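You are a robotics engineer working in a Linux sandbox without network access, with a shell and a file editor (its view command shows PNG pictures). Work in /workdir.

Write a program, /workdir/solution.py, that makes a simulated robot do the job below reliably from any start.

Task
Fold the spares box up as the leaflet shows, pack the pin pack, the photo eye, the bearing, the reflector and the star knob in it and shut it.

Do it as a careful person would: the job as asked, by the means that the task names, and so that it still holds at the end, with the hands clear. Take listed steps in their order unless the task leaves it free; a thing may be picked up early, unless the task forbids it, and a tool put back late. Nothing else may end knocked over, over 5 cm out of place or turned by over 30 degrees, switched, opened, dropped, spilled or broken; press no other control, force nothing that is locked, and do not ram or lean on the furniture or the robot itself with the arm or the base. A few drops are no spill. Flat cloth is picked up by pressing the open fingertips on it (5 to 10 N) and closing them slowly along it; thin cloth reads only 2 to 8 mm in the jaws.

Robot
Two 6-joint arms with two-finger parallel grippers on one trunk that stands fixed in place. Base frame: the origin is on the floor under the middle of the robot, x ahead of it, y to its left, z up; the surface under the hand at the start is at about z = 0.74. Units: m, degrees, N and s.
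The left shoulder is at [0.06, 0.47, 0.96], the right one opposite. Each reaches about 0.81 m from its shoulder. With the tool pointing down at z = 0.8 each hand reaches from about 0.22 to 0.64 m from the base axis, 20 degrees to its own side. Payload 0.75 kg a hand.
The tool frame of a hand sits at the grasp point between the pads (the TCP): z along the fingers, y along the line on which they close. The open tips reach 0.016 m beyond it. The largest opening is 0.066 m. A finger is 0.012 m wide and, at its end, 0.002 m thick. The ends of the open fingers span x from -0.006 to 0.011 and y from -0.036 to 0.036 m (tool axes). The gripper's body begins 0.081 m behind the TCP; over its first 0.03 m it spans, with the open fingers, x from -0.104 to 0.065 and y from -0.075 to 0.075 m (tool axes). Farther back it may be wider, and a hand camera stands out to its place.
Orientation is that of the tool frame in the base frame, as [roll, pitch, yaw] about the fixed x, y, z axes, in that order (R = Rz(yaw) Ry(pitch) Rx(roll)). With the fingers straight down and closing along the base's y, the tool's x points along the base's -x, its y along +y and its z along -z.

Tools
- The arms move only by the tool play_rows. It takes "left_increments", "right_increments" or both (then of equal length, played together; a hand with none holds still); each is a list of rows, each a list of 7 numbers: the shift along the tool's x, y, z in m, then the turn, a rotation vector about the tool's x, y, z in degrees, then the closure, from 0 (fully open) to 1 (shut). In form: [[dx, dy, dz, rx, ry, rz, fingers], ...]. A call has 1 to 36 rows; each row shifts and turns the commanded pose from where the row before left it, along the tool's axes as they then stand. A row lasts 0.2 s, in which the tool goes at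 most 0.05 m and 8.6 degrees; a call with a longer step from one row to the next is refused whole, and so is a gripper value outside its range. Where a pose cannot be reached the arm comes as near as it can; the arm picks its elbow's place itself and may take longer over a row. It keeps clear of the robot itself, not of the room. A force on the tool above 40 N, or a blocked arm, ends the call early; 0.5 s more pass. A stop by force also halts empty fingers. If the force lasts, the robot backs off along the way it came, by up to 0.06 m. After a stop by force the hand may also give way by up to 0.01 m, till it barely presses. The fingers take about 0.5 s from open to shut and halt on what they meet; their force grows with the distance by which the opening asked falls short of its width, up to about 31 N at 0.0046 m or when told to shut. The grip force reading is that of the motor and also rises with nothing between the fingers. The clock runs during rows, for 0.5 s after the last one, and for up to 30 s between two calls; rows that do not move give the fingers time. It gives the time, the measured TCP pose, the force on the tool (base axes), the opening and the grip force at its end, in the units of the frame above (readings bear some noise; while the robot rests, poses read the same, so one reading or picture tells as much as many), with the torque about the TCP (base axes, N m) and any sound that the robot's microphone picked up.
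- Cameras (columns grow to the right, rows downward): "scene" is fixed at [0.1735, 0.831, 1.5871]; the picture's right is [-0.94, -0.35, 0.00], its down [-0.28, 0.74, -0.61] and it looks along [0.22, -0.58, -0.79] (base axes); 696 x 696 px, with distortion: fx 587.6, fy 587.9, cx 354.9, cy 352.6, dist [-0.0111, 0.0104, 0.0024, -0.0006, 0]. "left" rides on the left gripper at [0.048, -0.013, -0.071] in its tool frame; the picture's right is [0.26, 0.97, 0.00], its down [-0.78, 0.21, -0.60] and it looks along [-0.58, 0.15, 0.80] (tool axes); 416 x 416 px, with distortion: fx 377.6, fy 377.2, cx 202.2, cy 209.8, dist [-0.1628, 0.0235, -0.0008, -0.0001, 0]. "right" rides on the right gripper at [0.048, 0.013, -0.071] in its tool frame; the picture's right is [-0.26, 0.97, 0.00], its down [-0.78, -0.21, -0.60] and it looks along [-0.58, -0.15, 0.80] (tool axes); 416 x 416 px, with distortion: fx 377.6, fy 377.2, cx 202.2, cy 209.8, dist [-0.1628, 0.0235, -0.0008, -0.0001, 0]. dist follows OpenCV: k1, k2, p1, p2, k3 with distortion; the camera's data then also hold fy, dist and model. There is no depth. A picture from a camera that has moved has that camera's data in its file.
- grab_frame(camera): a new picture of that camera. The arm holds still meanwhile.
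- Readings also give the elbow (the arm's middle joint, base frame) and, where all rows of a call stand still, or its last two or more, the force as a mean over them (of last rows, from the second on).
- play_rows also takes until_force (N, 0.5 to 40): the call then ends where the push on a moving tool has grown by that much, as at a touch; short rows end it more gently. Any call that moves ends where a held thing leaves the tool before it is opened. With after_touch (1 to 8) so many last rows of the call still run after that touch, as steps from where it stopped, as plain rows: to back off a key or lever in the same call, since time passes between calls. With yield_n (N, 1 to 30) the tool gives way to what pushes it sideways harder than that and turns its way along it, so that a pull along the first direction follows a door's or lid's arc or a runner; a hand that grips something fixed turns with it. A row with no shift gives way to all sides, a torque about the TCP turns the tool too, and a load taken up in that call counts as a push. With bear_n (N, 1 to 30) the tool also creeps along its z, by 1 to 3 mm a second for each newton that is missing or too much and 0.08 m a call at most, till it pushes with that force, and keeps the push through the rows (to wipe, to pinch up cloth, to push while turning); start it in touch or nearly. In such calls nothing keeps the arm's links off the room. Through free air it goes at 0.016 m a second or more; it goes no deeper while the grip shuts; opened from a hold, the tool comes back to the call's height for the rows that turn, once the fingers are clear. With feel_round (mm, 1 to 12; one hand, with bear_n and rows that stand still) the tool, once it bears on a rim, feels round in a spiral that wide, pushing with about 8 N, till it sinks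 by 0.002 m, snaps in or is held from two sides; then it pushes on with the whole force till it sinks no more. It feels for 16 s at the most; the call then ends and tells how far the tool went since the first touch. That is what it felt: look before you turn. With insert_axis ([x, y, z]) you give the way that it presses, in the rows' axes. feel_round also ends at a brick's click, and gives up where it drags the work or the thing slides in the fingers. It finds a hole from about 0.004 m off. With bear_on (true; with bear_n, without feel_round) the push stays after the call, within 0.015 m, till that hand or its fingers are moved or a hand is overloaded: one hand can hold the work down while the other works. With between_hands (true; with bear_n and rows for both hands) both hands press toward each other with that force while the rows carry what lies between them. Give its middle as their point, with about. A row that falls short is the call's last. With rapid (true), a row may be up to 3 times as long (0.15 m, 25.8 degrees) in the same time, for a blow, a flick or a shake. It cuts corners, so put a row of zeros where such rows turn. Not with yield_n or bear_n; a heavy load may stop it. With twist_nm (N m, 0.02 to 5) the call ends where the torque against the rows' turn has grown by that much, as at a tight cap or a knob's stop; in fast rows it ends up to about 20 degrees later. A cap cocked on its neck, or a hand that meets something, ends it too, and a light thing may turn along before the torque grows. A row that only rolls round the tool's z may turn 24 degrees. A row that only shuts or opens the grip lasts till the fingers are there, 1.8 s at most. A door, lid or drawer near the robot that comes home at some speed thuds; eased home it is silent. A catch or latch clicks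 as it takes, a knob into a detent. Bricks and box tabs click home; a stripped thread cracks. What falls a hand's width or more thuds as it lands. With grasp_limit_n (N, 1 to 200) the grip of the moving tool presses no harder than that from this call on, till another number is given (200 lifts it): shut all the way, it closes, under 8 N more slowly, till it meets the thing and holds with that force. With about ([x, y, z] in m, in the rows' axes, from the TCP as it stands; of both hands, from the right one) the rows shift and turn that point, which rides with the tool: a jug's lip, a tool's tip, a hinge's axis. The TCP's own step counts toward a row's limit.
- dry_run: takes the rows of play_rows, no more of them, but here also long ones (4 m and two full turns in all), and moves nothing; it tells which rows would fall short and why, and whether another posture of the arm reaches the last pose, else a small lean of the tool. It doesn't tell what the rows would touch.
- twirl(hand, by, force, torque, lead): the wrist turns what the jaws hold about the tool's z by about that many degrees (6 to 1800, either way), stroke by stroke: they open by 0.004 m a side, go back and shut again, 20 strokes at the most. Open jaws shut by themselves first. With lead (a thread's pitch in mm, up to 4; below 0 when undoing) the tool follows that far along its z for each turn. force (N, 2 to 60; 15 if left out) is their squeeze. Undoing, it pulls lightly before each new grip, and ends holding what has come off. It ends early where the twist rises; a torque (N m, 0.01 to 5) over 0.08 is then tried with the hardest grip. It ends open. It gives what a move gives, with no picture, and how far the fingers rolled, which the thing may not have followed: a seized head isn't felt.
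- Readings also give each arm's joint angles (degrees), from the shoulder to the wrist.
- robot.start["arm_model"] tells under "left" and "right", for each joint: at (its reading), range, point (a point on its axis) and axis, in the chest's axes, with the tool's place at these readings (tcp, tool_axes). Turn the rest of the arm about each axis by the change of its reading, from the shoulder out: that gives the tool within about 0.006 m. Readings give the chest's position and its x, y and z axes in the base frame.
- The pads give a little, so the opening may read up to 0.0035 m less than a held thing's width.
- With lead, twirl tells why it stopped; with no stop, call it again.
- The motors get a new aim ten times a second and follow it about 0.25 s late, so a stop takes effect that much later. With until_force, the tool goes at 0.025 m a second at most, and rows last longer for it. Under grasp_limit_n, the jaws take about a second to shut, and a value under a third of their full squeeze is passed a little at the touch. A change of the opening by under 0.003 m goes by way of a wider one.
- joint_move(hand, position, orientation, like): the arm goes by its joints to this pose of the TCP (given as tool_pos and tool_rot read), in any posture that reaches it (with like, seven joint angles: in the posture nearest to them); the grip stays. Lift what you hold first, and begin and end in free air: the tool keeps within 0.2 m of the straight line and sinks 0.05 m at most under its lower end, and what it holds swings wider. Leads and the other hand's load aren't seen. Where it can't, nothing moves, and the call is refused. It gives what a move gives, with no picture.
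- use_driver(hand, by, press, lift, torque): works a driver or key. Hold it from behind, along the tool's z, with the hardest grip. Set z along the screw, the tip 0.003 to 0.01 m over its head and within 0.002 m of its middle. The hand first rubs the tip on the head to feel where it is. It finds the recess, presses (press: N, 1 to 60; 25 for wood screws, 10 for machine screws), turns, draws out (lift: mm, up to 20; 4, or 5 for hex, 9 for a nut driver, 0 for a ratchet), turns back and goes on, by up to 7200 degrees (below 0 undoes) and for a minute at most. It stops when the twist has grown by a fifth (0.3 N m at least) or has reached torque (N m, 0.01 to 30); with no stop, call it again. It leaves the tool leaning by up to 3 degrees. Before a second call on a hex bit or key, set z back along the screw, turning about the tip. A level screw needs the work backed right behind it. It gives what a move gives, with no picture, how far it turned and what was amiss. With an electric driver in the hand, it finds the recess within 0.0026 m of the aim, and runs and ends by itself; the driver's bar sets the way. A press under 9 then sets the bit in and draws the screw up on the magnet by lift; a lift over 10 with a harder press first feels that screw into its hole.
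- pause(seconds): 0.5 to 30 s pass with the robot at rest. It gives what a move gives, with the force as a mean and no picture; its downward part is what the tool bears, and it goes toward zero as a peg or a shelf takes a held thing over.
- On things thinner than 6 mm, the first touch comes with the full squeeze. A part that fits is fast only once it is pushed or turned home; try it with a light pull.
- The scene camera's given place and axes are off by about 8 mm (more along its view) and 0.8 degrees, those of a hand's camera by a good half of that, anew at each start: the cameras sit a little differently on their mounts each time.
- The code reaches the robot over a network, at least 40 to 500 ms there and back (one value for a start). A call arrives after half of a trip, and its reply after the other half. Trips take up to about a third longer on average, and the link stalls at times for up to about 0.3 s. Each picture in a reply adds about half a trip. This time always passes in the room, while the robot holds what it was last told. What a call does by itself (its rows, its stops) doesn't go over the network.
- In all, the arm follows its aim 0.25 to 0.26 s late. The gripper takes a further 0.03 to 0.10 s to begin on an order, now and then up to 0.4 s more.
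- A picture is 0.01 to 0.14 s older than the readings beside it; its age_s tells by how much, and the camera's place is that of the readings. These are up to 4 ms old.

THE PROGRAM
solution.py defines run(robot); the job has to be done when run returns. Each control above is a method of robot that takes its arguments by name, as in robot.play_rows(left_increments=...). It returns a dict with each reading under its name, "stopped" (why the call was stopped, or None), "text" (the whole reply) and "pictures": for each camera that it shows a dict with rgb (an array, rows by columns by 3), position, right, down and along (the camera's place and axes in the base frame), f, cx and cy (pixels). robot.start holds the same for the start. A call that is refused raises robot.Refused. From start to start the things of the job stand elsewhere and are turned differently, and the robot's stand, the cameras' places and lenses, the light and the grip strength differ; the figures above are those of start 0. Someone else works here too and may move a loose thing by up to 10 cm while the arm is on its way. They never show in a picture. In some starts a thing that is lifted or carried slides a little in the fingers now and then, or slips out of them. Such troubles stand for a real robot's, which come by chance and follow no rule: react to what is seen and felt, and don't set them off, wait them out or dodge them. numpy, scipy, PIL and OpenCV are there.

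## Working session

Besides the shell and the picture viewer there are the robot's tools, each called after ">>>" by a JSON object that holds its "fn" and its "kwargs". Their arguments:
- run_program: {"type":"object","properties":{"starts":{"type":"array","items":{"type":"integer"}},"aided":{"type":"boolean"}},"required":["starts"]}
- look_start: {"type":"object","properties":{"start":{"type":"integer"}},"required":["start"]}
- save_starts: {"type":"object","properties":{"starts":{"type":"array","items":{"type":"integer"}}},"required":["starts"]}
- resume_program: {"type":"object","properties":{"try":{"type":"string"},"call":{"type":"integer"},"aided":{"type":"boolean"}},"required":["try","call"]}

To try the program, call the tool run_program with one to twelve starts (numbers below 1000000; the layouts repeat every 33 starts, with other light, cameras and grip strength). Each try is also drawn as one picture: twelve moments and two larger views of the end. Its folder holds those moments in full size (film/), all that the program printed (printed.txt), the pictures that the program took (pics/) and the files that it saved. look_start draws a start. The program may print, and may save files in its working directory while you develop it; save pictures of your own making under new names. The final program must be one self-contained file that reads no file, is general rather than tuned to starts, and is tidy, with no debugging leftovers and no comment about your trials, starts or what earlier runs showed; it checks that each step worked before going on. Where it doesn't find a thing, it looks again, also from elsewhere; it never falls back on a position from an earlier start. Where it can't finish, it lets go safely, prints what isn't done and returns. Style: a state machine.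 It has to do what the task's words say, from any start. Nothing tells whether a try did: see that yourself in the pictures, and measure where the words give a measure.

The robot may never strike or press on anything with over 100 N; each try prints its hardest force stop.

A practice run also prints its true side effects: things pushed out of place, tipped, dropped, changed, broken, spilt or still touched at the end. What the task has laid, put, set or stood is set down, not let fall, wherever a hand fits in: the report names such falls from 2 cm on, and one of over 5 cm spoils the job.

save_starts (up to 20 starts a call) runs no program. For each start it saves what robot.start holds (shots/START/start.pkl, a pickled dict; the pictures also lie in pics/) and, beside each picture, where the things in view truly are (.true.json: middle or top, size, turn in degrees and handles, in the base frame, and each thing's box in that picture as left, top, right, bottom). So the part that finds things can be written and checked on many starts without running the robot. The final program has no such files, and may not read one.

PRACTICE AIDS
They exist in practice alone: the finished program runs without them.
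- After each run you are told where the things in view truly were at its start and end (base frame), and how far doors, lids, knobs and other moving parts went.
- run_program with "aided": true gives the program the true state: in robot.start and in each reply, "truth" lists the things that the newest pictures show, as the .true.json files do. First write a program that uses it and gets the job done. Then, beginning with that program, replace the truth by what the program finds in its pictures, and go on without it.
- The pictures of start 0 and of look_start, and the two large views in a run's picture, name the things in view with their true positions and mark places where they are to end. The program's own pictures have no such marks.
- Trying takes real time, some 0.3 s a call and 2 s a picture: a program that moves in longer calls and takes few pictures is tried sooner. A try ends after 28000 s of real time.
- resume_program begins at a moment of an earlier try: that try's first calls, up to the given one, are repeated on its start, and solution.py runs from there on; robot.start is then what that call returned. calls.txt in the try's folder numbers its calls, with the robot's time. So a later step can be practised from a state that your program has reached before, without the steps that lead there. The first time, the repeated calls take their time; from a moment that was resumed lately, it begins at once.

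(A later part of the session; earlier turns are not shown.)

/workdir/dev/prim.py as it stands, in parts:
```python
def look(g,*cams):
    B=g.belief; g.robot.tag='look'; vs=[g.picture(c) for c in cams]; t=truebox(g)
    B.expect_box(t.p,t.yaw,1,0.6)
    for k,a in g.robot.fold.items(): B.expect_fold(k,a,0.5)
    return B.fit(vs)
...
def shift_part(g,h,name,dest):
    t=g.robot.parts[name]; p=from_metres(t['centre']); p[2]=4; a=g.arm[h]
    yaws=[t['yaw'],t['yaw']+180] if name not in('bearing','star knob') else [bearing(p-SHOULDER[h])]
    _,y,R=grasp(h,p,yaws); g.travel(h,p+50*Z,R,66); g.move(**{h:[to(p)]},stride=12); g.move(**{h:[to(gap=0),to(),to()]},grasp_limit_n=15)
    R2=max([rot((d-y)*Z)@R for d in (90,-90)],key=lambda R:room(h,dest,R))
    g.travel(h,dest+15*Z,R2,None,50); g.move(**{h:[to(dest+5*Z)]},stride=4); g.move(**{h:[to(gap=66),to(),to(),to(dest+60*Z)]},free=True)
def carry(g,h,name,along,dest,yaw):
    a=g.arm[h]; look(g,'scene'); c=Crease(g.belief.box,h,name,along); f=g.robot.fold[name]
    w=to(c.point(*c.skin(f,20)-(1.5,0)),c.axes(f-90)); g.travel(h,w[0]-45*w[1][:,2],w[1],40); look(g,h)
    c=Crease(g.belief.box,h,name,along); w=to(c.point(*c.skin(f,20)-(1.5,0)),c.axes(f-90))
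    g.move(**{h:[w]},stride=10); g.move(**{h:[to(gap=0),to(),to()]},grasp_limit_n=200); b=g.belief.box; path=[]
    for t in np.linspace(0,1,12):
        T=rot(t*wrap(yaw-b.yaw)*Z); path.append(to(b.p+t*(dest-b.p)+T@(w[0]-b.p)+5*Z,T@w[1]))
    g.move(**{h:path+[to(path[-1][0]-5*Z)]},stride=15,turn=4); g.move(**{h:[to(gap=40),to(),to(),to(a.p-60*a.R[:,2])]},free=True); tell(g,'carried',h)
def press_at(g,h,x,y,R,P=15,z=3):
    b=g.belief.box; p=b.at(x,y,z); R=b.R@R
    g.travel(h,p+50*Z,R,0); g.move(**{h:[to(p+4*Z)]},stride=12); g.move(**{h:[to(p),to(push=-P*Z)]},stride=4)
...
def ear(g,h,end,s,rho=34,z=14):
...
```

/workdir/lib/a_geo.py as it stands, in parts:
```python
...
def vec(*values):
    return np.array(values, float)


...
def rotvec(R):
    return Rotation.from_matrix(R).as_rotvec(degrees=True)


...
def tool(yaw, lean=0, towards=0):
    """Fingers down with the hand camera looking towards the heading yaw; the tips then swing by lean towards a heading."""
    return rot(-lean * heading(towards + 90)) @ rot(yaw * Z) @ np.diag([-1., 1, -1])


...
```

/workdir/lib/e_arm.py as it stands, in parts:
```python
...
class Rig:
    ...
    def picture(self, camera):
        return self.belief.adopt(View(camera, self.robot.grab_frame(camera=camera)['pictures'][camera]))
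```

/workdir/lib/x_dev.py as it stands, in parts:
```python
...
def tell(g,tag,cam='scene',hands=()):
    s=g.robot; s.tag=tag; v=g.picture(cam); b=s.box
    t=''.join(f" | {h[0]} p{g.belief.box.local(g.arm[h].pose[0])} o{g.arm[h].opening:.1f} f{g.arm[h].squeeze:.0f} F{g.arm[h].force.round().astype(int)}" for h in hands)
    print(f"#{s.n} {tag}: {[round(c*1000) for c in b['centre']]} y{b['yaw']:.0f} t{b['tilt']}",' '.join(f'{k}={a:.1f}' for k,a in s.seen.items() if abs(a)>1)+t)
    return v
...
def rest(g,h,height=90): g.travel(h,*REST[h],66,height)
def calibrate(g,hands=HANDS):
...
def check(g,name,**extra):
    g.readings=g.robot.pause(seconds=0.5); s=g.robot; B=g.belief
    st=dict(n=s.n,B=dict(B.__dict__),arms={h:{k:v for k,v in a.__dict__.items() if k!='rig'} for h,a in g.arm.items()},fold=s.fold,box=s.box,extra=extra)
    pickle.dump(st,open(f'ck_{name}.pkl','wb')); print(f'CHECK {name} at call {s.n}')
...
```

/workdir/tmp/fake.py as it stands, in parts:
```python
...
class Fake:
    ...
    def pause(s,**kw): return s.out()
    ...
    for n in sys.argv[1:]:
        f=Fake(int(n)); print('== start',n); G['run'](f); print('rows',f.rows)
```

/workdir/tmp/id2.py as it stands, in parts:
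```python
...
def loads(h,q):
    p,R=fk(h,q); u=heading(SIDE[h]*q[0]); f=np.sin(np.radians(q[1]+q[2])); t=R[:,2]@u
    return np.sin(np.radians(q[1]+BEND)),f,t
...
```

>>> {"fn": "run_program", "kwargs": {"starts": [5,31], "aided": true}}

```text
start 5: the program ran to its end; ended at 599 s after 423 calls; force stops 1, the hardest at 40 N; side effects: none; picture: runs/040_start5/film.png
truly, at the start (base frame, m): spares box middle [0.39, 0.252, 0.741], turned -12.0 degrees; pin pack middle [0.293, -0.069, 0.751], turned 50.0 degrees; spares box inside top [0.39, 0.253, 0.743], turned -12.0 degrees; photo eye middle [0.428, 0.016, 0.75], turned 73.0 degrees; reflector middle [0.452, -0.184, 0.748], turned -18.0 degrees; star knob middle [0.42, -0.085, 0.752], turned 73.0 degrees; spares box front wall middle [0.368, 0.152, 0.741], turned to -0.0 degrees (shut 90.0, open 0.0); spares box wall top middle [0.363, 0.127, 0.741], turned to -0.0 degrees (shut 90.0, open 0.0); spares box inner wall middle [0.357, 0.102, 0.741], turned to 0.0 degrees (shut 90.0, open 0.0); spares box left front ear middle [0.261, 0.173, 0.741], turned to -0.0 degrees (shut 90.0, open 0.0); spares box right front ear middle [0.474, 0.127, 0.741], turned to -0.0 degrees (shut 90.0, open 0.0); spares box left side middle [0.283, 0.275, 0.741], turned to 0.0 degrees (shut 90.0, open 0.0); spares box right side middle [0.497, 0.228, 0.741], turned to 0.0 degrees (shut 90.0, open 0.0); spares box back wall middle [0.411, 0.351, 0.741], turned to -0.0 degrees (shut 90.0, open 0.0); spares box left back ear middle [0.305, 0.373, 0.741], turned to 0.0 degrees (shut 90.0, open 0.0); spares box right back ear middle [0.518, 0.327, 0.741], turned to 0.0 degrees (shut 90.0, open 0.0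)
truly, at the end (base frame, m): spares box middle [0.322, 0.247, 0.742], turned -15.0 degrees; pin pack middle [0.293, -0.069, 0.751], turned 50.0 degrees; spares box inside top [0.322, 0.249, 0.743], turned -15.0 degrees; photo eye middle [0.428, 0.016, 0.75], turned 73.0 degrees; reflector middle [0.452, -0.184, 0.748], turned -18.0 degrees; star knob middle [0.42, -0.085, 0.752], turned 73.0 degrees; spares box lid flap middle [0.391, 0.507, 0.759], turned to 100.4 degrees (shut 90.0, open 0.0); spares box left lid wing middle [0.296, 0.462, 0.759], turned to 97.0 degrees (shut 90.0, open 0.0); spares box lid middle [0.373, 0.439, 0.741], turned to 0.1 degrees (shut 90.0, open 0.0); spares box inner wall middle [0.283, 0.099, 0.742], turned to -0.0 degrees (shut 90.0, open 0.0); spares box right front ear middle [0.383, 0.123, 0.763], turned to -0.6 degrees (shut 90.0, open 0.0); spares box right lid wing middle [0.45, 0.421, 0.758], turned to 100.7 degrees (shut 90.0, open 0.0); spares box wall top middle [0.289, 0.124, 0.742], turned to -0.0 degrees (shut 90.0, open 0.0); spares box left back ear middle [0.243, 0.373, 0.742], turned to 0.2 degrees (shut 90.0, open 0.0); spares box front wall middle [0.296, 0.149, 0.742], turned to 0.1 degrees (shut 90.0, open 0.0); spares box back wall middle [0.348, 0.345, 0.742], turned to -0.1 degrees (shut 90.0, open 0.0)
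truly, parts that move: spares box front wall turns from 90 (shut) to 0 (open) degrees: -0 at the start, -0 to 0.7 on the way, 0.1 at the end; spares box wall top turns from 90 (shut) to 0 (open) degrees: -0 at the start, -0 to -0 on the way, -0 at the end; spares box inner wall turns from 90 (shut) to 0 (open) degrees: 0 at the start, 0 to 0 on the way, -0 at the end; spares box left front ear turns from 90 (shut) to 0 (open) degrees: -0 at the start, -0 to 0.4 on the way, 0.2 at the end; spares box right front ear turns from 90 (shut) to 0 (open) degrees: -0 at the start, -5.3 to 0.1 on the way, -0.6 at the end; spares box left side turns from 90 (shut) to 0 (open) degrees: 0 at the start, 0 to 0.4 on the way, 0.3 at the end; spares box right side turns from 90 (shut) to 0 (open) degrees: 0 at the start, 0 to 136.1 on the way, 78.1 at the end; spares box back wall turns from 90 (shut) to 0 (open) degrees: -0 at the start, -0.7 to 0.7 on the way, -0.1 at the end
 0.0 degrees)
  MSG#202 left hand out of reach, approached as far as the arm can: row 1 (row 1: the arm would meet the robot's body; short by 0.008 m and 1.0 degrees)
  MSG#203 left hand out of reach, approached as far as the arm can: row 1 (row 1: the arm would meet the robot's body; short by 0.009 m and 1.0 degrees)
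  MSG#204 left hand out of reach, approached as far as the arm can: row 1 (row 1: the arm would meet the robot's body; short by 0.009 m and 1.0 degrees)
  MSG#205 left hand out of reach, approached as far as the arm can: row 1 (row 1: the arm would meet the robot's body; short by 0.009 m and 1.0 degrees)
  MSG#217 left hand out of reach, approached as far as the arm can: row 4 (row 4: the arm would meet the robot's body; short by 0.004 m and 4.0 degrees)
side- 0 r2.3 o52.0 f0 F5 |0/26 -8.7 f0 F20 -> 0 [347, 271]
  MSG#224 left hand out of reach, approached as far as the arm can: row 1 (row 1: the arm would meet the robot's body; short by 0.008 m and 1.0 degrees)
  MSG#225 left hand out of reach, approached as far as the arm can: row 2 (row 2: the arm would meet the robot's body; short by 0.003 m and 0.0 degrees)
  MSG#226 left hand out of reach, approached as far as the arm can: row 1 (row 1: the arm would meet the robot's body; short by 0.008 m and 1.0 degrees)
  MSG#241 left hand out of reach, approached as far as the arm can: row 4 (row 4: the arm would meet the robot's body; short by 0.004 m and 3.0 degrees)
side- 0 r2.3 o52.2 f0 F6 |0/26 -8.4 f0 F18 -> 0 [349, 271]
  MSG#248 left hand out of reach, approached as far as the arm can: row 1 (row 1: the arm would meet the robot's body; short by 0.006 m and 0.0 degrees)
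side- 0 r2.3 o51.3 f0 F5 |0/26 -7.5 f0 F8 -> 0 [349, 271]
flap 0 r-2.3 o63.7 f15 F23 |28/28 -1.8 f12 F24 -> 11 [344, 262]
flap 11 r-1.0 o62.3 f9 F22 |100/84 -10.1 f0 F20 -> 46 [340, 254]
flap 46 r-1.0 |140/135 -3.7 f0 F26 -> 75 [340, 253]
flap 75 flat 168 o17/19 f0 F19 -> 100 [337, 251]
wing+ 0 r-1.2 o61.6 f15 F22 |30/28 -2.3 f14 F22 -> 10 [329, 252]
wing+ 10 r-1.0 o61.4 f9 F23 |78/84 -9.0 f6 F19 -> 38 [321, 251]
wing+ 38 r-1.0 |135/135 -3.0 f0 F31 -> 73 [316, 250]
wing+ 73 flat 168 o17/18 f0 F14 -> 101 [311, 250]
wing- 1 r-1.9 o62.1 f15 F22 |28/28 -1.6 f13 F31 -> 11 [311, 250]
  MSG#407 stopped in row 2 (left hand): the held thing left the tool; the commanded pose is now the measured one
wing- 11 r-0.6 o62.6 f10 F19 |90/86 -2.6 f8 F26 -> 54 [317, 248]
wing- 54 flat 164 o17/18 f0 F20 -> 97 [322, 247]
CHECK creased at call 423

start 31: the program ran to its end; ended at 444 s after 283 calls; force stops 1, the hardest at 40 N; side effects: none; picture: runs/040_start31/film.png
truly, at the start (base frame, m): spares box middle [0.409, 0.27, 0.741], turned -12.0 degrees; pin pack middle [0.464, -0.107, 0.751], turned 67.0 degrees; spares box inside top [0.41, 0.272, 0.743], turned -12.0 degrees; photo eye middle [0.319, -0.023, 0.75], turned 149.0 degrees; bearing middle [0.56, -0.153, 0.748], turned -94.0 degrees; reflector middle [0.452, 0.03, 0.748], turned 21.0 degrees; star knob middle [0.312, 0.052, 0.752], turned 5.0 degrees; spares box left side middle [0.303, 0.294, 0.741], turned to 0.0 degrees (shut 90.0, open 0.0); spares box left front ear middle [0.281, 0.192, 0.741], turned to -0.0 degrees (shut 90.0, open 0.0); spares box front wall middle [0.387, 0.171, 0.741], turned to -0.0 degrees (shut 90.0, open 0.0); spares box wall top middle [0.382, 0.145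, 0.741], turned to -0.0 degrees (shut 90.0, open 0.0); spares box inner wall middle [0.376, 0.12, 0.741], turned to 0.0 degrees (shut 90.0, open 0.0); spares box left back ear middle [0.325, 0.392, 0.741], turned to 0.0 degrees (shut 90.0, open 0.0); spares box back wall middle [0.431, 0.369, 0.741], turned to -0.0 degrees (shut 90.0, open 0.0); spares box right side middle [0.516, 0.246, 0.741], turned to 0.0 degrees (shut 90.0, open 0.0); spares box right front ear middle [0.493, 0.145, 0.741], turned to -0.0 degrees (shut 90.0, open 0.0)
truly, at the end (base frame, m): spares box middle [0.351, 0.269, 0.742], turned -6.0 degrees; pin pack middle [0.464, -0.107, 0.751], turned 67.0 degrees; photo eye middle [0.319, -0.023, 0.75], turned 149.0 degrees; bearing middle [0.56, -0.153, 0.748], turned -94.0 degrees; reflector middle [0.452, 0.03, 0.748], turned 21.0 degrees; star knob middle [0.312, 0.052, 0.752], turned 5.0 degrees; spares box lid flap middle [0.381, 0.536, 0.759], turned to 100.0 degrees (shut 90.0, open 0.0); spares box left lid wing middle [0.295, 0.478, 0.758], turned to 99.0 degrees (shut 90.0, open 0.0); spares box lid middle [0.373, 0.466, 0.741], turned to 0.1 degrees (shut 90.0, open 0.0); spares box right lid wing middle [0.452, 0.46, 0.758], turned to 100.4 degrees (shut 90.0, open 0.0); spares box inner wall middle [0.333, 0.117, 0.742], turned to -0.1 degrees (shut 90.0, open 0.0); spares box wall top middle [0.336, 0.142, 0.742], turned to -0.1 degrees (shut 90.0, open 0.0); spares box left front ear middle [0.248, 0.176, 0.763], turned to -1.0 degrees (shut 90.0, open 0.0); spares box left back ear middle [0.271, 0.38, 0.763], turned to -1.0 degrees (shut 90.0, open 0.0); spares box front wall middle [0.339, 0.168, 0.742], turned to 0.1 degrees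 (shut 90.0, open 0.0); spares box back wall middle [0.362, 0.37, 0.742], turned to -0.1 degrees (shut 90.0, open 0.0)
truly, parts that move: spares box left side turns from 90 (shut) to 0 (open) degrees: 0 at the start, 0 to 135.8 on the way, 78.2 at the end; spares box left front ear turns from 90 (shut) to 0 (open) degrees: -0 at the start, -2.4 to 0.3 on the way, -1 at the end; spares box front wall turns from 90 (shut) to 0 (open) degrees: -0 at the start, -0 to 0.9 on the way, 0.1 at the end; spares box wall top turns from 90 (shut) to 0 (open) degrees: -0 at the start, -0.1 to -0 on the way, -0.1 at the end; spares box inner wall turns from 90 (shut) to 0 (open) degrees: 0 at the start, -0.1 to 0 on the way, -0.1 at the end; spares box left back ear turns from 90 (shut) to 0 (open) degrees: 0 at the start, -2.5 to 0.6 on the way, -1 at the end; spares box back wall turns from 90 (shut) to 0 (open) degrees: -0 at the start, -0.2 to 0.2 on the way, -0.1 at the end; spares box right side turns from 90 (shut) to 0 (open) degrees: 0 at the start, 0 to 143.4 on the way, 84.6 at the end
cal left [336.2 248.7 107.8] True (207, 13) [-0.6 -0.2  0.   2.6 -0.6  1.1] [ 6.1 -2.  -3.4]
cal left [329.  168.8 109. ] True (216, 42) [-0.7 -0.2  0.1  2.7 -0.9  1. ] [ 6.5 -2.2 -3.4]
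cal left [412.7 272.1 109.2] True (193, 66) [-0.7 -0.2  0.3  2.7 -1.3  1.1] [ 6.3 -2.4 -3.3]
side+ 0 r-3.4 o64.4 f16 F23 |7/28 -11.5 f0 F22 -> 7 [402, 272]
  MSG#36 stopped in row 24 (left hand): the force on the tool passed its limit at 40 N (the readings are from after the stop); the commanded pose is now the measured one
side+ 7 r-1.0 o63.6 f10 F23 |31/68 -18.5 f6 F1 -> 21 [384, 273]
side+ 21 r-1.0 o64.0 f12 F20 |78/87 -10.0 f4 F19 -> 39 [369, 275]
side+ 39 r-1.0 |135/135 -2.3 f0 F24 -> 73 [365, 276]
side+ 73 flat 142 o28/27 f4 F20 -> 85 [361, 278]
side- 0 r-6.6 o60.8 f16 F21 |27/27 -1.4 f16 F31 -> 10 [361, 277]
side- 10 r-1.0 o60.8 f10 F17 |69/69 -2.6 f10 F34 -> 34 [361, 277]
side- 34 r-1.0 |133/135 -2.3 f0 F30 -> 70 [361, 276]
  MSG#131 stopped in row 23 (left hand): the held thing left the tool; the commanded pose is now the measured one
side- 70 flat 135 o29/26 f0 F4 -> 79 [370, 276]
flap 0 r-1.9 o61.6 f16 F26 |28/27 -2.1 f15 F28 -> 11 [369, 275]
flap 11 r-1.0 o63.2 f10 F23 |102/86 -7.4 f2 F17 -> 50 [369, 275]
flap 50 flat 167 o15/17 f0 F22 -> 100 [369, 273]
wing+ 0 r-2.3 o63.6 f16 F24 |28/28 -1.9 f15 F24 -> 11 [362, 273]
wing+ 11 r-0.6 o64.4 f11 F20 |81/90 -16.8 f8 F22 -> 39 [353, 272]
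wing+ 39 r-1.0 |137/135 -3.3 f0 F24 -> 74 [349, 271]
wing+ 74 flat 168 o17/18 f0 F18 -> 100 [344, 270]
wing- 1 r-6.6 o60.4 f14 F16 |26/28 -4.5 f9 F15 -> 10 [344, 271]
  MSG#267 stopped in row 2 (left hand): the held thing left the tool; the commanded pose is now the measured one
wing- 10 r-1.0 o60.8 f9 F22 |84/83 -2.1 f10 F33 -> 49 [348, 270]
wing- 49 flat 165 o16/17 f0 F24 -> 99 [351, 269]
CHECK creased at call 283
```

```bash
cd /workdir; cat > dev/e19.py <<'E'
def body(g,h,p,R):
    p0,R0=g.arm[h].aim
    row=[float(v) for v in (*((p-16*R[:,2]-p0+16*R0[:,2])@R0/1000),*rotvec(R0.T@R),0)]
    t=g.robot.r.dry_run(**{h+'_increments':[row]})['text']; return t
def main(g):
    print(body(g,'left',vec(230,200,3),tool(-90))[:600])
    for yaw,z,lean in ((-90,3,0),(-90,40,0),(-90,3,-15),(0,3,0),(180,3,0),(-45,3,0)):
        out=[]
        for y in (0,150,300,450):
            lo,hi=180,340
            for k in range(6):
                x=(lo+hi)/2
                if 'body' in body(g,'left',vec(x,y,z),tool(yaw,-lean,180)): lo=x
                else: hi=x
            out.append(round(hi))
        print(yaw,z,lean,out)
    calibrate(g,['right'])
    for n,d in (('pin pack',(450,-290)),('photo eye',(280,-280)),('star knob',(360,-300)),('reflector',(540,-290)),('bearing',(600,-220))):
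        g.picture('scene')
        if n!='bearing': shift_part(g,'right',n,vec(*d,0))
    rest(g,'right'); check(g,'parked'); carry(g,'left','side+',0,vec(370,10,0),0); rest(g,'left'); tell(g,'end'); check(g,'carried')
E
./mk e19.py 040_start31/ck_creased; cat >> tmp/fake.py <<'E'
E
sed -i 's/    def pause(s,\*\*kw): return s.out()/    def pause(s,**kw): return s.out()\n    dry_run=pause/' tmp/fake.py
python - <<'E'
s=open('/workdir/tmp/fake.py').read()
s=s.replace("f=Fake(int(n)); print","""f=Fake(int(n))
        if G['RESUME']:
            import base64; st=pickle.loads(base64.b64decode(G['RESUME']))
            for h,a in st['arms'].items():
                p,R=a['aim']; f.r[h+'_tool_pos']=G['to_metres'](p-16*R[:,2]); f.r[h+'_tool_rot']=list(Ro.from_matrix(R).as_euler('xyz',degrees=True))
            f.truth=[t for t in f.truth if not t['name'].startswith('spares box')]; f.start=f.out()
        print""")
open('/workdir/tmp/fake.py','w').write(s)
E
python tmp/fake.py 31 | tail -20
```

```text
== start 31

-90 3 0 [182, 182, 182, 182]
-90 40 0 [182, 182, 182, 182]
-90 3 -15 [182, 182, 182, 182]
0 3 0 [182, 182, 182, 182]
180 3 0 [182, 182, 182, 182]
-45 3 0 [182, 182, 182, 182]Traceback (most recent call last):
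  File "/workdir/tmp/fake.py", line 39, in <module>
    print('== start',n); G['run'](f); print('rows',f.rows)
                         ~~~~~~~~^^^
  File "solution.py", line 814, in run
    try: main(g)
         ~~~~^^^
  File "solution.py", line 943, in main
    calibrate(g,['right'])
    ~~~~~~~~~^^^^^^^^^^^^^
  File "solution.py", line 785, in calibrate
    g.picture('scene'); t=truebox(g); B.expect_box(t.p,t.yaw,1,0.5,0.05)
    ~~~~~~~~~^^^^^^^^^
  File "solution.py", line 690, in picture
    return self.belief.adopt(View(camera, self.robot.grab_frame(camera=camera)['pictures'][camera]))
                                          ~~~~~~~~~~~~~~~~~~~~~^^^^^^^^^^^^^^^
  File "solution.py", line 763, in call
    r=getattr(s.r,name)(**kw); s.n+=1
  File "/workdir/tmp/fake.py", line 23, in grab_frame
    P=dict(s.start['pictures'][camera])
           ~~~~~~~~~~~~~~~~~~~^^^^^^^^
KeyError: 'scene'
```

```bash
cd /workdir; sed -i "s/f.start=f.out()/f.start=dict(f.out(),pictures=f.start['pictures'])/" tmp/fake.py
sed -i "s/        g.picture('scene'); t=truebox(g); B.expect_box(t.p,t.yaw,1,0.5,0.05)/        g.picture('scene'); t=truebox(g); B.expect_box(t.p,t.yaw,1,0.5,0.05); [B.expect_fold(k,a,0.5) for k,a in g.robot.fold.items()]/" lib/x_dev.py; ./mk e19.py 040_start31/ck_creased; python tmp/fake.py 31 | tail -12
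```

```text
== start 31

-90 3 0 [182, 182, 182, 182]
-90 40 0 [182, 182, 182, 182]
-90 3 -15 [182, 182, 182, 182]
0 3 0 [182, 182, 182, 182]
180 3 0 [182, 182, 182, 182]
-45 3 0 [182, 182, 182, 182]
cal right [284.9  60.6 133.5] True (100, 0) [0. 0. 0. 0. 0. 0.] [0. 0. 0.]
cal right [372.7  28.  101.7] True (100, 0) [0. 0. 0. 0. 0. 0.] [0. 0. 0.]
cal right [268.7  42.5 101.6] True (100, 0) [0. 0. 0. 0. 0. 0.] [0. 0. 0.]
CHECK parked at call 323Traceback (most recent call last):
  File "/workdir/tmp/fake.py", line 39, in <module>
    print('== start',n); G['run'](f); print('rows',f.rows)
                         ~~~~~~~~^^^
  File "solution.py", line 814, in run
    try: main(g)
         ~~~~^^^
  File "solution.py", line 947, in main
    rest(g,'right'); check(g,'parked'); carry(g,'left','side+',0,vec(370,10,0),0); rest(g,'left'); tell(g,'end'); check(g,'carried')
                                        ~~~~~^^^^^^^^^^^^^^^^^^^^^^^^^^^^^^^^^^^^
  File "solution.py", line 905, in carry
    g.move(**{h:path+[to(path[-1][0]-5*Z)]},stride=15,turn=4); g.move(**{h:[to(gap=40),to(),to(),to(a.p-60*a.R[:,2])]},free=True); tell(g,'carried',h)
    ~~~~~~^^^^^^^^^^^^^^^^^^^^^^^^^^^^^^^^^^^^^^^^^^^^^^^^^^^
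  File "solution.py", line 655, in move
    self.arm[hand].solve(*step[:2])
    ~~~~~~~~~~~~~~~~~~~~^^^^^^^^^^^
  File "solution.py", line 598, in solve
    raise Trouble(f'the {self.hand} hand cannot reach {p.round()}')
Trouble: the left hand cannot reach [457.  33.  26.]
```

```bash
cd /workdir; sed -i "s/carry(g,'left','side+',0,/carry(g,'left','side+',55,/" dev/e19.py;  ./mk e19.py 040_start31/ck_creased; python tmp/fake.py 31 | tail -4
```

```text
#331 carried: [351, 269, 742] y-6 t0 
#333 end: [351, 269, 742] y-6 t0 
CHECK carried at call 334
rows 401
```

>>> {"fn": "resume_program", "kwargs": {"try": "040_start31", "call": 283, "aided": true}}

```text
start 31: the program ran to its end; ended at 572 s after 196 calls; force stops 1, the hardest at 40 N; side effects: none; picture: runs/041_start31/film.png
truly, at the start (base frame, m): spares box middle [0.409, 0.27, 0.741], turned -12.0 degrees; pin pack middle [0.464, -0.107, 0.751], turned 67.0 degrees; spares box inside top [0.41, 0.272, 0.743], turned -12.0 degrees; photo eye middle [0.319, -0.023, 0.75], turned 149.0 degrees; bearing middle [0.56, -0.153, 0.748], turned -94.0 degrees; reflector middle [0.452, 0.03, 0.748], turned 21.0 degrees; star knob middle [0.312, 0.052, 0.752], turned 5.0 degrees; spares box left side middle [0.303, 0.294, 0.741], turned to 0.0 degrees (shut 90.0, open 0.0); spares box left front ear middle [0.281, 0.192, 0.741], turned to -0.0 degrees (shut 90.0, open 0.0); spares box front wall middle [0.387, 0.171, 0.741], turned to -0.0 degrees (shut 90.0, open 0.0); spares box wall top middle [0.382, 0.145, 0.741], turned to -0.0 degrees (shut 90.0, open 0.0); spares box inner wall middle [0.376, 0.12, 0.741], turned to 0.0 degrees (shut 90.0, open 0.0); spares box left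 back ear middle [0.325, 0.392, 0.741], turned to 0.0 degrees (shut 90.0, open 0.0); spares box back wall middle [0.431, 0.369, 0.741], turned to -0.0 degrees (shut 90.0, open 0.0); spares box right side middle [0.516, 0.246, 0.741], turned to 0.0 degrees (shut 90.0, open 0.0); spares box right front ear middle [0.493, 0.145, 0.741], turned to -0.0 degrees (shut 90.0, open 0.0)
truly, at the end (base frame, m): spares box middle [0.367, 0.012, 0.741], turned 0.0 degrees; pin pack middle [0.449, -0.289, 0.751], turned 90.0 degrees; spares box inside top [0.367, 0.013, 0.743], turned 0.0 degrees; bearing middle [0.56, -0.153, 0.748], turned -94.0 degrees; reflector middle [0.543, -0.291, 0.748], turned 91.0 degrees; star knob middle [0.359, -0.297, 0.752], turned -149.0 degrees; spares box inner wall middle [0.367, -0.142, 0.742], turned to -0.1 degrees (shut 90.0, open 0.0); spares box wall top middle [0.367, -0.116, 0.742], turned to -0.1 degrees (shut 90.0, open 0.0); spares box front wall middle [0.367, -0.09, 0.742], turned to 0.1 degrees (shut 90.0, open 0.0); spares box right front ear middle [0.459, -0.093, 0.764], turned to -6.6 degrees (shut 90.0, open 0.0); spares box left side middle [0.276, 0.012, 0.764], turned to 78.2 degrees (shut 90.0, open 0.0); spares box right side middle [0.456, 0.012, 0.764], turned to 84.6 degrees (shut 90.0, open 0.0)
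truly, parts that move: spares box left side turns from 90 (shut) to 0 (open) degrees: 0 at the start, 0 to 135.8 on the way, 78.2 at the end; spares box left front ear turns from 90 (shut) to 0 (open) degrees: -0 at the start, -2.4 to 0.3 on the way, -1 at the end; spares box front wall turns from 90 (shut) to 0 (open) degrees: -0 at the start, -0 to 0.9 on the way, 0.1 at the end; spares box wall top turns from 90 (shut) to 0 (open) degrees: -0 at the start, -0.1 to -0 on the way, -0.1 at the end; spares box inner wall turns from 90 (shut) to 0 (open) degrees: 0 at the start, -0.1 to 0 on the way, -0.1 at the end; spares box left back ear turns from 90 (shut) to 0 (open) degrees: 0 at the start, -2.5 to 0.6 on the way, -1 at the end; spares box back wall turns from 90 (shut) to 0 (open) degrees: -0 at the start, -0.2 to 0.2 on the way, 0.1 at the end; spares box right side turns from 90 (shut) to 0 (open) degrees: 0 at the start, 0 to 143.4 on the way, 84.6 at the end
left hand would fall short: row 1 (row 1: the arm would meet the robot's body; short by 0.083 m and 18.0 degrees; no clear posture reaches the last pose from here; it does with the tool turned by [0.0, 15.0, 0.0] degrees about the base axes)
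-90 3 0 [252, 252, 252, 250]
-90 40 0 [238, 235, 235, 242]
-90 3 -15 [222, 220, 220, 220]
0 3 0 [238, 238, 238, 238]
180 3 0 [182, 182, 232, 280]
-45 3 0 [242, 242, 242, 240]
cal right [284.9  60.6 133.5] True (488, 38) [-0.9  0.3  0.2  1.7 -0.1 -1.7] [-1.1 -3.3  1.4]
cal right [372.7  28.  101.7] True (319, 79) [-0.7  0.2  0.   1.4  0.  -1.2] [-1.1 -3.8  1.7]
cal right [268.7  42.5 101.6] True (403, 81) [-0.6  0.3 -0.3  1.6  0.5 -0.9] [-1.4 -3.3  2.1]
CHECK parked at call 323
#331 carried: [367, 12, 741] y0 t0 back ear+=-6.6 side+=84.6 wing+=100.3 front ear+=-6.6 side-=78.2
#333 end: [367, 12, 741] y0 t0 front ear+=-6.6 side-=78.2 side+=84.6
CHECK carried at call 334
```

```bash
cd /workdir; cat > dev/e20.py <<'E'
def main(g):
    look(g,'scene'); press_at(g,'left',0,150,tool(-30),15)
    ear(g,'right',-1,1); ear(g,'right',-1,-1); rest(g,'right'); tell(g,'ears'); check(g,'ears')
E
./mk e20.py 041_start31/ck_carried; python tmp/fake.py 31 | tail -12
```

```text
== start 31
#343 front ear+ 80: [367, 12, 741] y0 t0  | r p[ 72.3 -78.7  14. ] o42.7 f0 F[0 0 0]
#345 front ear+ 155: [367, 12, 741] y0 t0  | r p[ 79.4 -42.2  14. ] o26.3 f0 F[0 0 0]
#347 front ear+ shut: [367, 12, 741] y0 t0  | r p[ 82.5 -43.8  27.5] o0.0 f0 F[0 0 0]
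#349 released: [367, 12, 741] y0 t0 
#354 front ear- 80: [367, 12, 741] y0 t0  | r p[-78.  -77.   17.8] o46.2 f0 F[0 0 0]
#356 front ear- 155: [367, 12, 741] y0 t0  | r p[-86.8 -40.3  18.1] o29.7 f0 F[0 0 0]
#358 front ear- shut: [367, 12, 741] y0 t0  | r p[-80.9 -46.7  21.7] o0.0 f0 F[0 0 0]
#360 released: [367, 12, 741] y0 t0 
#362 ears: [367, 12, 741] y0 t0 
CHECK ears at call 363
rows 177
```

View /workdir/runs/041_start31/film.png

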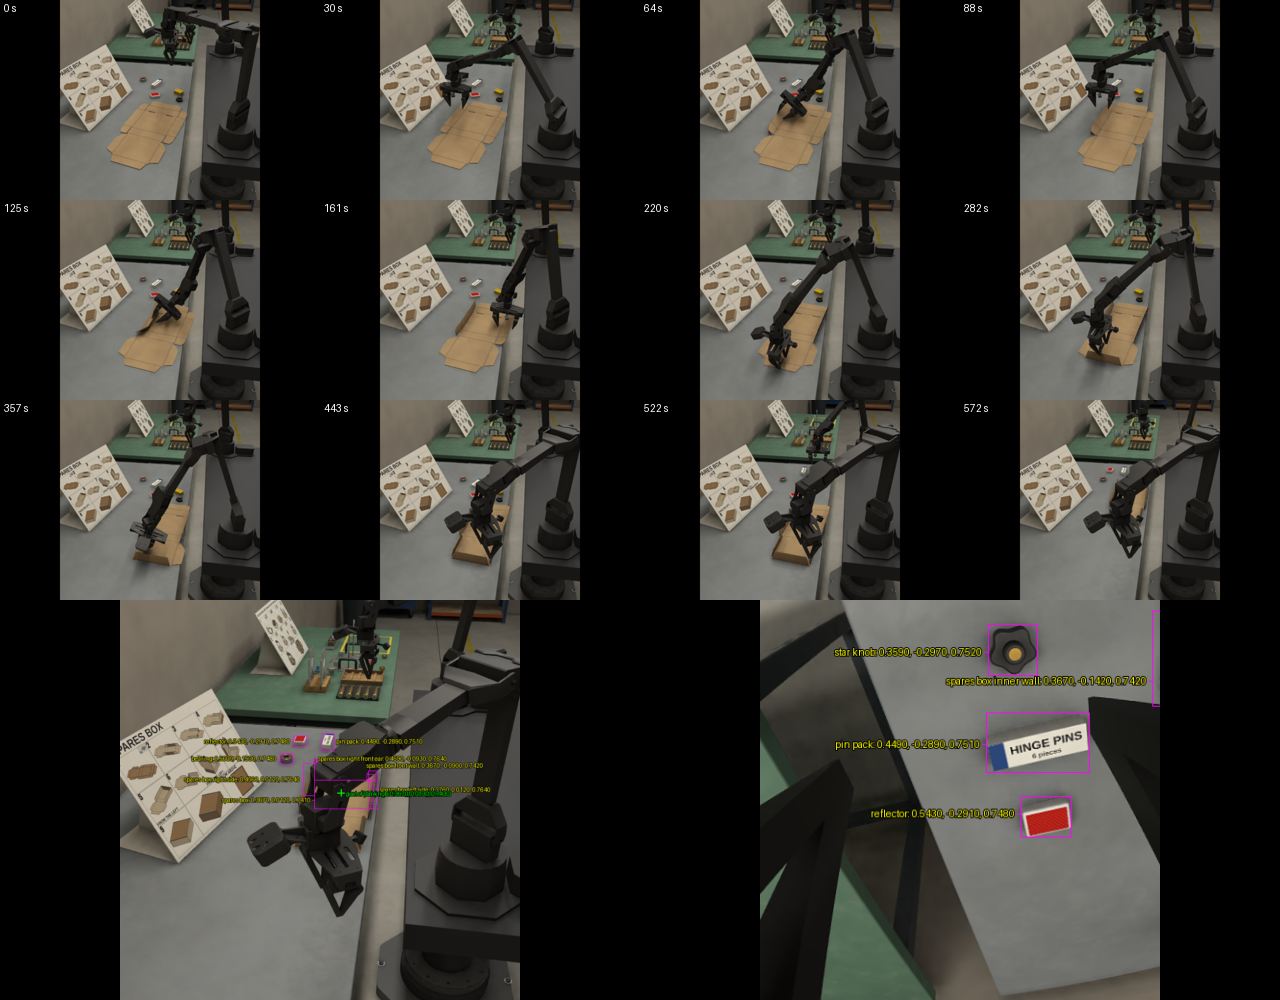

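```bash
cd /workdir; python - <<'E'
import pickle,numpy as np
np.set_printoptions(precision=2,suppress=True,linewidth=200)
for n in range(0,40):
    s=pickle.load(open(f'shots/{n}/start.pkl','rb')); P=s['pictures']['scene']; print(n,np.array(P['position']),round(P['f']),end=' | ')
    if n%4==3: print()
E
```

```text
0 [0.17 0.83 1.59] 588 | 1 [0.09 0.94 1.56] 565 | 2 [0.17 0.88 1.6 ] 629 | 3 [0.23 0.94 1.43] 682 | 
4 [0.15 1.48 1.9 ] 931 | 5 [-0.03 -0.45  1.87] 931 | 6 [-0.05 -0.42  1.51] 683 | 7 [-0.13  1.06  1.64] 931 | 
8 [-0.3   1.02  2.27] 931 | 9 [0.18 0.79 1.56] 632 | 10 [ 0.11 -1.07  1.21] 931 | 11 [-0.16 -0.62  1.84] 908 | 
12 [0.15 1.04 1.39] 670 | 13 [0.11 0.84 1.45] 724 | 14 [ 0.1  -0.18  1.63] 694 | 15 [-0.1  -0.32  1.51] 778 | 
16 [0.2  0.9  1.45] 684 | 17 [-0.3  -0.6   2.15] 931 | 18 [0.15 1.01 1.43] 744 | 19 [0.17 1.55 1.86] 931 | 
20 [0.21 0.8  1.46] 694 | 21 [0.34 0.98 1.39] 679 | 22 [0.04 0.9  1.38] 610 | 23 [0.41 0.74 1.45] 680 | 
24 [0.33 0.88 1.41] 648 | 25 [0.02 0.99 1.39] 670 | 26 [0.23 0.8  1.54] 552 | 27 [-0.14  1.23  1.55] 840 | 
28 [ 0.09 -0.53  1.6 ] 698 | 29 [-0.24  1.02  2.25] 931 | 30 [0.14 0.97 1.36] 635 | 31 [0.22 1.3  1.51] 931 | 
32 [0.18 1.3  1.57] 931 | 33 [-0.05 -0.63  1.72] 656 | 34 [-0.06 -0.39  1.93] 931 | 35 [-0.13  1.08  1.79] 810 | 
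36 [0.06 1.08 1.76] 907 | 37 [0.13 0.87 1.44] 788 | 38 [0.03 0.81 1.4 ] 843 | 39 [ 0.05 -0.06  1.74] 622 | 
```

>>> {"fn": "resume_program", "kwargs": {"try": "041_start31", "call": 334, "aided": true}}

```text
start 31: the program crashed; ended at 457 s after 4 calls; force stops 0; side effects: spares lid is still touched; picture: runs/042_start31/film.png
truly, at the start (base frame, m): spares box middle [0.409, 0.27, 0.741], turned -12.0 degrees; pin pack middle [0.464, -0.107, 0.751], turned 67.0 degrees; spares box inside top [0.41, 0.272, 0.743], turned -12.0 degrees; photo eye middle [0.319, -0.023, 0.75], turned 149.0 degrees; bearing middle [0.56, -0.153, 0.748], turned -94.0 degrees; reflector middle [0.452, 0.03, 0.748], turned 21.0 degrees; star knob middle [0.312, 0.052, 0.752], turned 5.0 degrees; spares box left side middle [0.303, 0.294, 0.741], turned to 0.0 degrees (shut 90.0, open 0.0); spares box left front ear middle [0.281, 0.192, 0.741], turned to -0.0 degrees (shut 90.0, open 0.0); spares box front wall middle [0.387, 0.171, 0.741], turned to -0.0 degrees (shut 90.0, open 0.0); spares box wall top middle [0.382, 0.145, 0.741], turned to -0.0 degrees (shut 90.0, open 0.0); spares box inner wall middle [0.376, 0.12, 0.741], turned to 0.0 degrees (shut 90.0, open 0.0); spares box left back ear middle [0.325, 0.392, 0.741], turned to 0.0 degrees (shut 90.0, open 0.0); spares box back wall middle [0.431, 0.369, 0.741], turned to -0.0 degrees (shut 90.0, open 0.0); spares box right side middle [0.516, 0.246, 0.741], turned to 0.0 degrees (shut 90.0, open 0.0); spares box right front ear middle [0.493, 0.145, 0.741], turned to -0.0 degrees (shut 90.0, open 0.0)
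truly, at the end (base frame, m): spares box middle [0.351, 0.269, 0.741], turned -6.0 degrees; pin pack middle [0.464, -0.107, 0.751], turned 67.0 degrees; photo eye middle [0.319, -0.023, 0.75], turned 149.0 degrees; bearing middle [0.56, -0.153, 0.748], turned -94.0 degrees; reflector middle [0.452, 0.03, 0.748], turned 21.0 degrees; star knob middle [0.312, 0.052, 0.752], turned 5.0 degrees; spares box back wall middle [0.362, 0.37, 0.741], turned to -0.1 degrees (shut 90.0, open 0.0); spares box lid middle [0.373, 0.466, 0.741], turned to 0.1 degrees (shut 90.0, open 0.0); spares box left lid wing middle [0.295, 0.478, 0.758], turned to 99.0 degrees (shut 90.0, open 0.0); spares box right lid wing middle [0.452, 0.46, 0.758], turned to 100.4 degrees (shut 90.0, open 0.0); spares box left back ear middle [0.271, 0.38, 0.763], turned to -1.0 degrees (shut 90.0, open 0.0); spares box right back ear middle [0.453, 0.359, 0.764], turned to -6.6 degrees (shut 90.0, open 0.0); spares box lid flap middle [0.381, 0.536, 0.759], turned to 100.0 degrees (shut 90.0, open 0.0); spares box left side middle [0.26, 0.279, 0.764], turned to 78.2 degrees (shut 90.0, open 0.0); spares box right side middle [0.439, 0.259, 0.764], turned to 84.6 degrees (shut 90.0, open 0.0); spares box front wall middle [0.339, 0.168, 0.742], turned to 0.1 degrees (shut 90.0, open 0.0)
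truly, parts that move: spares box left side turns from 90 (shut) to 0 (open) degrees: 0 at the start, 0 to 78.2 on the way, 78.2 at the end; spares box left front ear turns from 90 (shut) to 0 (open) degrees: -0 at the start, -1 to -0 on the way, -1 at the end; spares box front wall turns from 90 (shut) to 0 (open) degrees: -0 at the start, -0 to 0.1 on the way, 0.1 at the end; spares box wall top turns from 90 (shut) to 0 (open) degrees: -0 at the start, -0.1 to -0 on the way, -0.1 at the end; spares box inner wall turns from 90 (shut) to 0 (open) degrees: 0 at the start, -0.1 to 0 on the way, -0.1 at the end; spares box left back ear turns from 90 (shut) to 0 (open) degrees: 0 at the start, -1 to 0 on the way, -1 at the end; spares box back wall turns from 90 (shut) to 0 (open) degrees: -0 at the start, -0.1 to -0 on the way, -0.1 at the end; spares box right side turns from 90 (shut) to 0 (open) degrees: 0 at the start, 0 to 84.6 on the way, 84.6 at the end
Traceback (most recent call last):
  File "solution.py", line 814, in run
    try: main(g)
         ~~~~^^^
  File "solution.py", line 929, in main
    ear(g,'right',-1,1); ear(g,'right',-1,-1); rest(g,'right'); tell(g,'ears'); check(g,'ears')
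    ~~~^^^^^^^^^^^^^^^^
  File "solution.py", line 921, in ear
    pts,_=path(); g.travel(h,pts[0][0]+55*Z,pts[0][1],0); look(g,h); pts,last=path()
                  ~~~~~~~~^^^^^^^^^^^^^^^^^^^^^^^^^^^^^^
  File "solution.py", line 674, in travel
    count = int(np.abs(ends[1] - ends[0]).max() / 7) + 1
                       ~~~~~~~~^~~~~~~~~
TypeError: unsupported operand type(s) for -: 'NoneType' and 'float'
```

```bash
cd /workdir; tail -2 runs/041_start31/calls.txt | cut -c1-100; python - <<'E'
import pickle
f='runs/041_start31/ck_carried.pkl'; st=pickle.load(open(f,'rb')); st['n']=479; pickle.dump(st,open(f,'wb'))
E
./mk e20.py 041_start31/ck_carried
```

```text
478 571.2 s grab_frame
479 572.3 s pause
```

>>> {"fn": "resume_program", "kwargs": {"try": "041_start31", "call": 479, "aided": true}}

```text
start 31: the program ran to its end; ended at 623 s after 29 calls; force stops 0; side effects: spares lid is still touched; picture: runs/043_start31/film.png
truly, at the start (base frame, m): spares box middle [0.409, 0.27, 0.741], turned -12.0 degrees; pin pack middle [0.464, -0.107, 0.751], turned 67.0 degrees; spares box inside top [0.41, 0.272, 0.743], turned -12.0 degrees; photo eye middle [0.319, -0.023, 0.75], turned 149.0 degrees; bearing middle [0.56, -0.153, 0.748], turned -94.0 degrees; reflector middle [0.452, 0.03, 0.748], turned 21.0 degrees; star knob middle [0.312, 0.052, 0.752], turned 5.0 degrees; spares box left side middle [0.303, 0.294, 0.741], turned to 0.0 degrees (shut 90.0, open 0.0); spares box left front ear middle [0.281, 0.192, 0.741], turned to -0.0 degrees (shut 90.0, open 0.0); spares box front wall middle [0.387, 0.171, 0.741], turned to -0.0 degrees (shut 90.0, open 0.0); spares box wall top middle [0.382, 0.145, 0.741], turned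 to -0.0 degrees (shut 90.0, open 0.0); spares box inner wall middle [0.376, 0.12, 0.741], turned to 0.0 degrees (shut 90.0, open 0.0); spares box left back ear middle [0.325, 0.392, 0.741], turned to 0.0 degrees (shut 90.0, open 0.0); spares box back wall middle [0.431, 0.369, 0.741], turned to -0.0 degrees (shut 90.0, open 0.0); spares box right side middle [0.516, 0.246, 0.741], turned to 0.0 degrees (shut 90.0, open 0.0); spares box right front ear middle [0.493, 0.145, 0.741], turned to -0.0 degrees (shut 90.0, open 0.0)
truly, at the end (base frame, m): spares box middle [0.37, 0.015, 0.742], turned 0.0 degrees; pin pack middle [0.449, -0.289, 0.751], turned 90.0 degrees; photo eye middle [0.281, -0.281, 0.75], turned 89.0 degrees; bearing middle [0.56, -0.153, 0.748], turned -94.0 degrees; reflector middle [0.542, -0.292, 0.748], turned 91.0 degrees; star knob middle [0.359, -0.295, 0.752], turned -149.0 degrees; spares box lid middle [0.371, 0.214, 0.741], turned to 0.1 degrees (shut 90.0, open 0.0); spares box back wall middle [0.37, 0.117, 0.741], turned to -0.1 degrees (shut 90.0, open 0.0); spares box left lid wing middle [0.291, 0.217, 0.758], turned to 98.9 degrees (shut 90.0, open 0.0); spares box right lid wing middle [0.45, 0.216, 0.758], turned to 100.3 degrees (shut 90.0, open 0.0); spares box left back ear middle [0.279, 0.117, 0.763], turned to -1.0 degrees (shut 90.0, open 0.0); spares box right back ear middle [0.461, 0.116, 0.764], turned to -6.6 degrees (shut 90.0, open 0.0); spares box lid flap middle [0.371, 0.284, 0.759], turned to 99.9 degrees (shut 90.0, open 0.0); spares box left side middle [0.279, 0.016, 0.764], turned to 78.9 degrees (shut 90.0, open 0.0); spares box right side middle [0.458, 0.015, 0.764], turned to 85.1 degrees (shut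 90.0, open 0.0); spares box front wall middle [0.369, -0.086, 0.742], turned to 0.1 degrees (shut 90.0, open 0.0)
truly, parts that move: spares box left side turns from 90 (shut) to 0 (open) degrees: 0 at the start, 0 to 116.9 on the way, 78.9 at the end; spares box left front ear turns from 90 (shut) to 0 (open) degrees: -0 at the start, -1 to 8.8 on the way, 1.3 at the end; spares box front wall turns from 90 (shut) to 0 (open) degrees: -0 at the start, -4.6 to 0.1 on the way, 0.1 at the end; spares box wall top turns from 90 (shut) to 0 (open) degrees: -0 at the start, -0.1 to 1.3 on the way, 0.7 at the end; spares box inner wall turns from 90 (shut) to 0 (open) degrees: 0 at the start, -0.1 to 2.3 on the way, 1.1 at the end; spares box left back ear turns from 90 (shut) to 0 (open) degrees: 0 at the start, -1 to 0 on the way, -1 at the end; spares box back wall turns from 90 (shut) to 0 (open) degrees: -0 at the start, -0.1 to 1 on the way, -0.1 at the end; spares box right side turns from 90 (shut) to 0 (open) degrees: 0 at the start, 0 to 115.2 on the way, 85.1 at the end
#488 front ear+ 80: [366, 11, 743] y0 t1 front ear+=12.0 wing-=99.0 back ear+=-6.6 side+=115.2 front=-4.6 top=1.3 flap=99.9 inner=2.3 side-=78.2 | r p[ 97.7 -99.9  17.3] o42.0 f0 F[ -4 -14   3]
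#490 front ear+ 155: [366, 11, 741] y0 t0 front ear+=1.2 side+=112.7 wing-=99.0 back ear+=-6.6 flap=99.9 side-=78.2 | r p[ 94.7 -52.6  16.1] o26.4 f0 F[ -9 -15   3]
#492 front ear+ shut: [366, 11, 742] y0 t0 side+=103.8 front ear+=1.2 wing-=99.0 back ear+=-6.6 flap=99.9 side-=78.2 | r p[ 88.1 -48.5  14.7] o0.0 f20 F[14 14 -4]
#494 released: [352, 9, 742] y-5 t0 front ear+=1.2 wing-=98.9 wing+=100.3 side+=85.3 back ear+=-6.6 flap=99.9 side-=78.1
#499 front ear- 80: [365, 13, 743] y-1 t1 front ear-=8.8 wing-=98.9 side-=116.9 back ear+=-6.6 front=-3.5 flap=99.9 inner=1.7 side+=85.2 | r p[-87.1 -86.4  12.1] o45.2 f0 F[ -8 -16   6]
#501 front ear- 155: [369, 16, 742] y0 t0 side-=99.8 wing-=98.9 back ear+=-6.6 flap=99.9 side+=85.1 front ear+=1.2 | r p[-90.3 -45.3  12.4] o29.2 f0 F[ -4 -10   2]
#503 front ear- shut: [369, 16, 742] y0 t0 side-=81.0 wing-=98.9 back ear+=-6.6 flap=99.9 side+=85.1 front ear+=1.2 | r p[-89.1 -45.5  12.6] o0.0 f21 F[ 2  8 -4]
#505 released: [370, 16, 741] y0 t0 front ear-=1.3 wing-=98.9 wing+=100.3 side-=79.0 back ear+=-6.6 flap=99.9 inner=1.1
#507 ears: [370, 15, 742] y0 t0 wing-=98.9 wing+=100.3 back ear+=-6.6 flap=99.9 side-=78.9 side+=85.1
CHECK ears at call 508
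```

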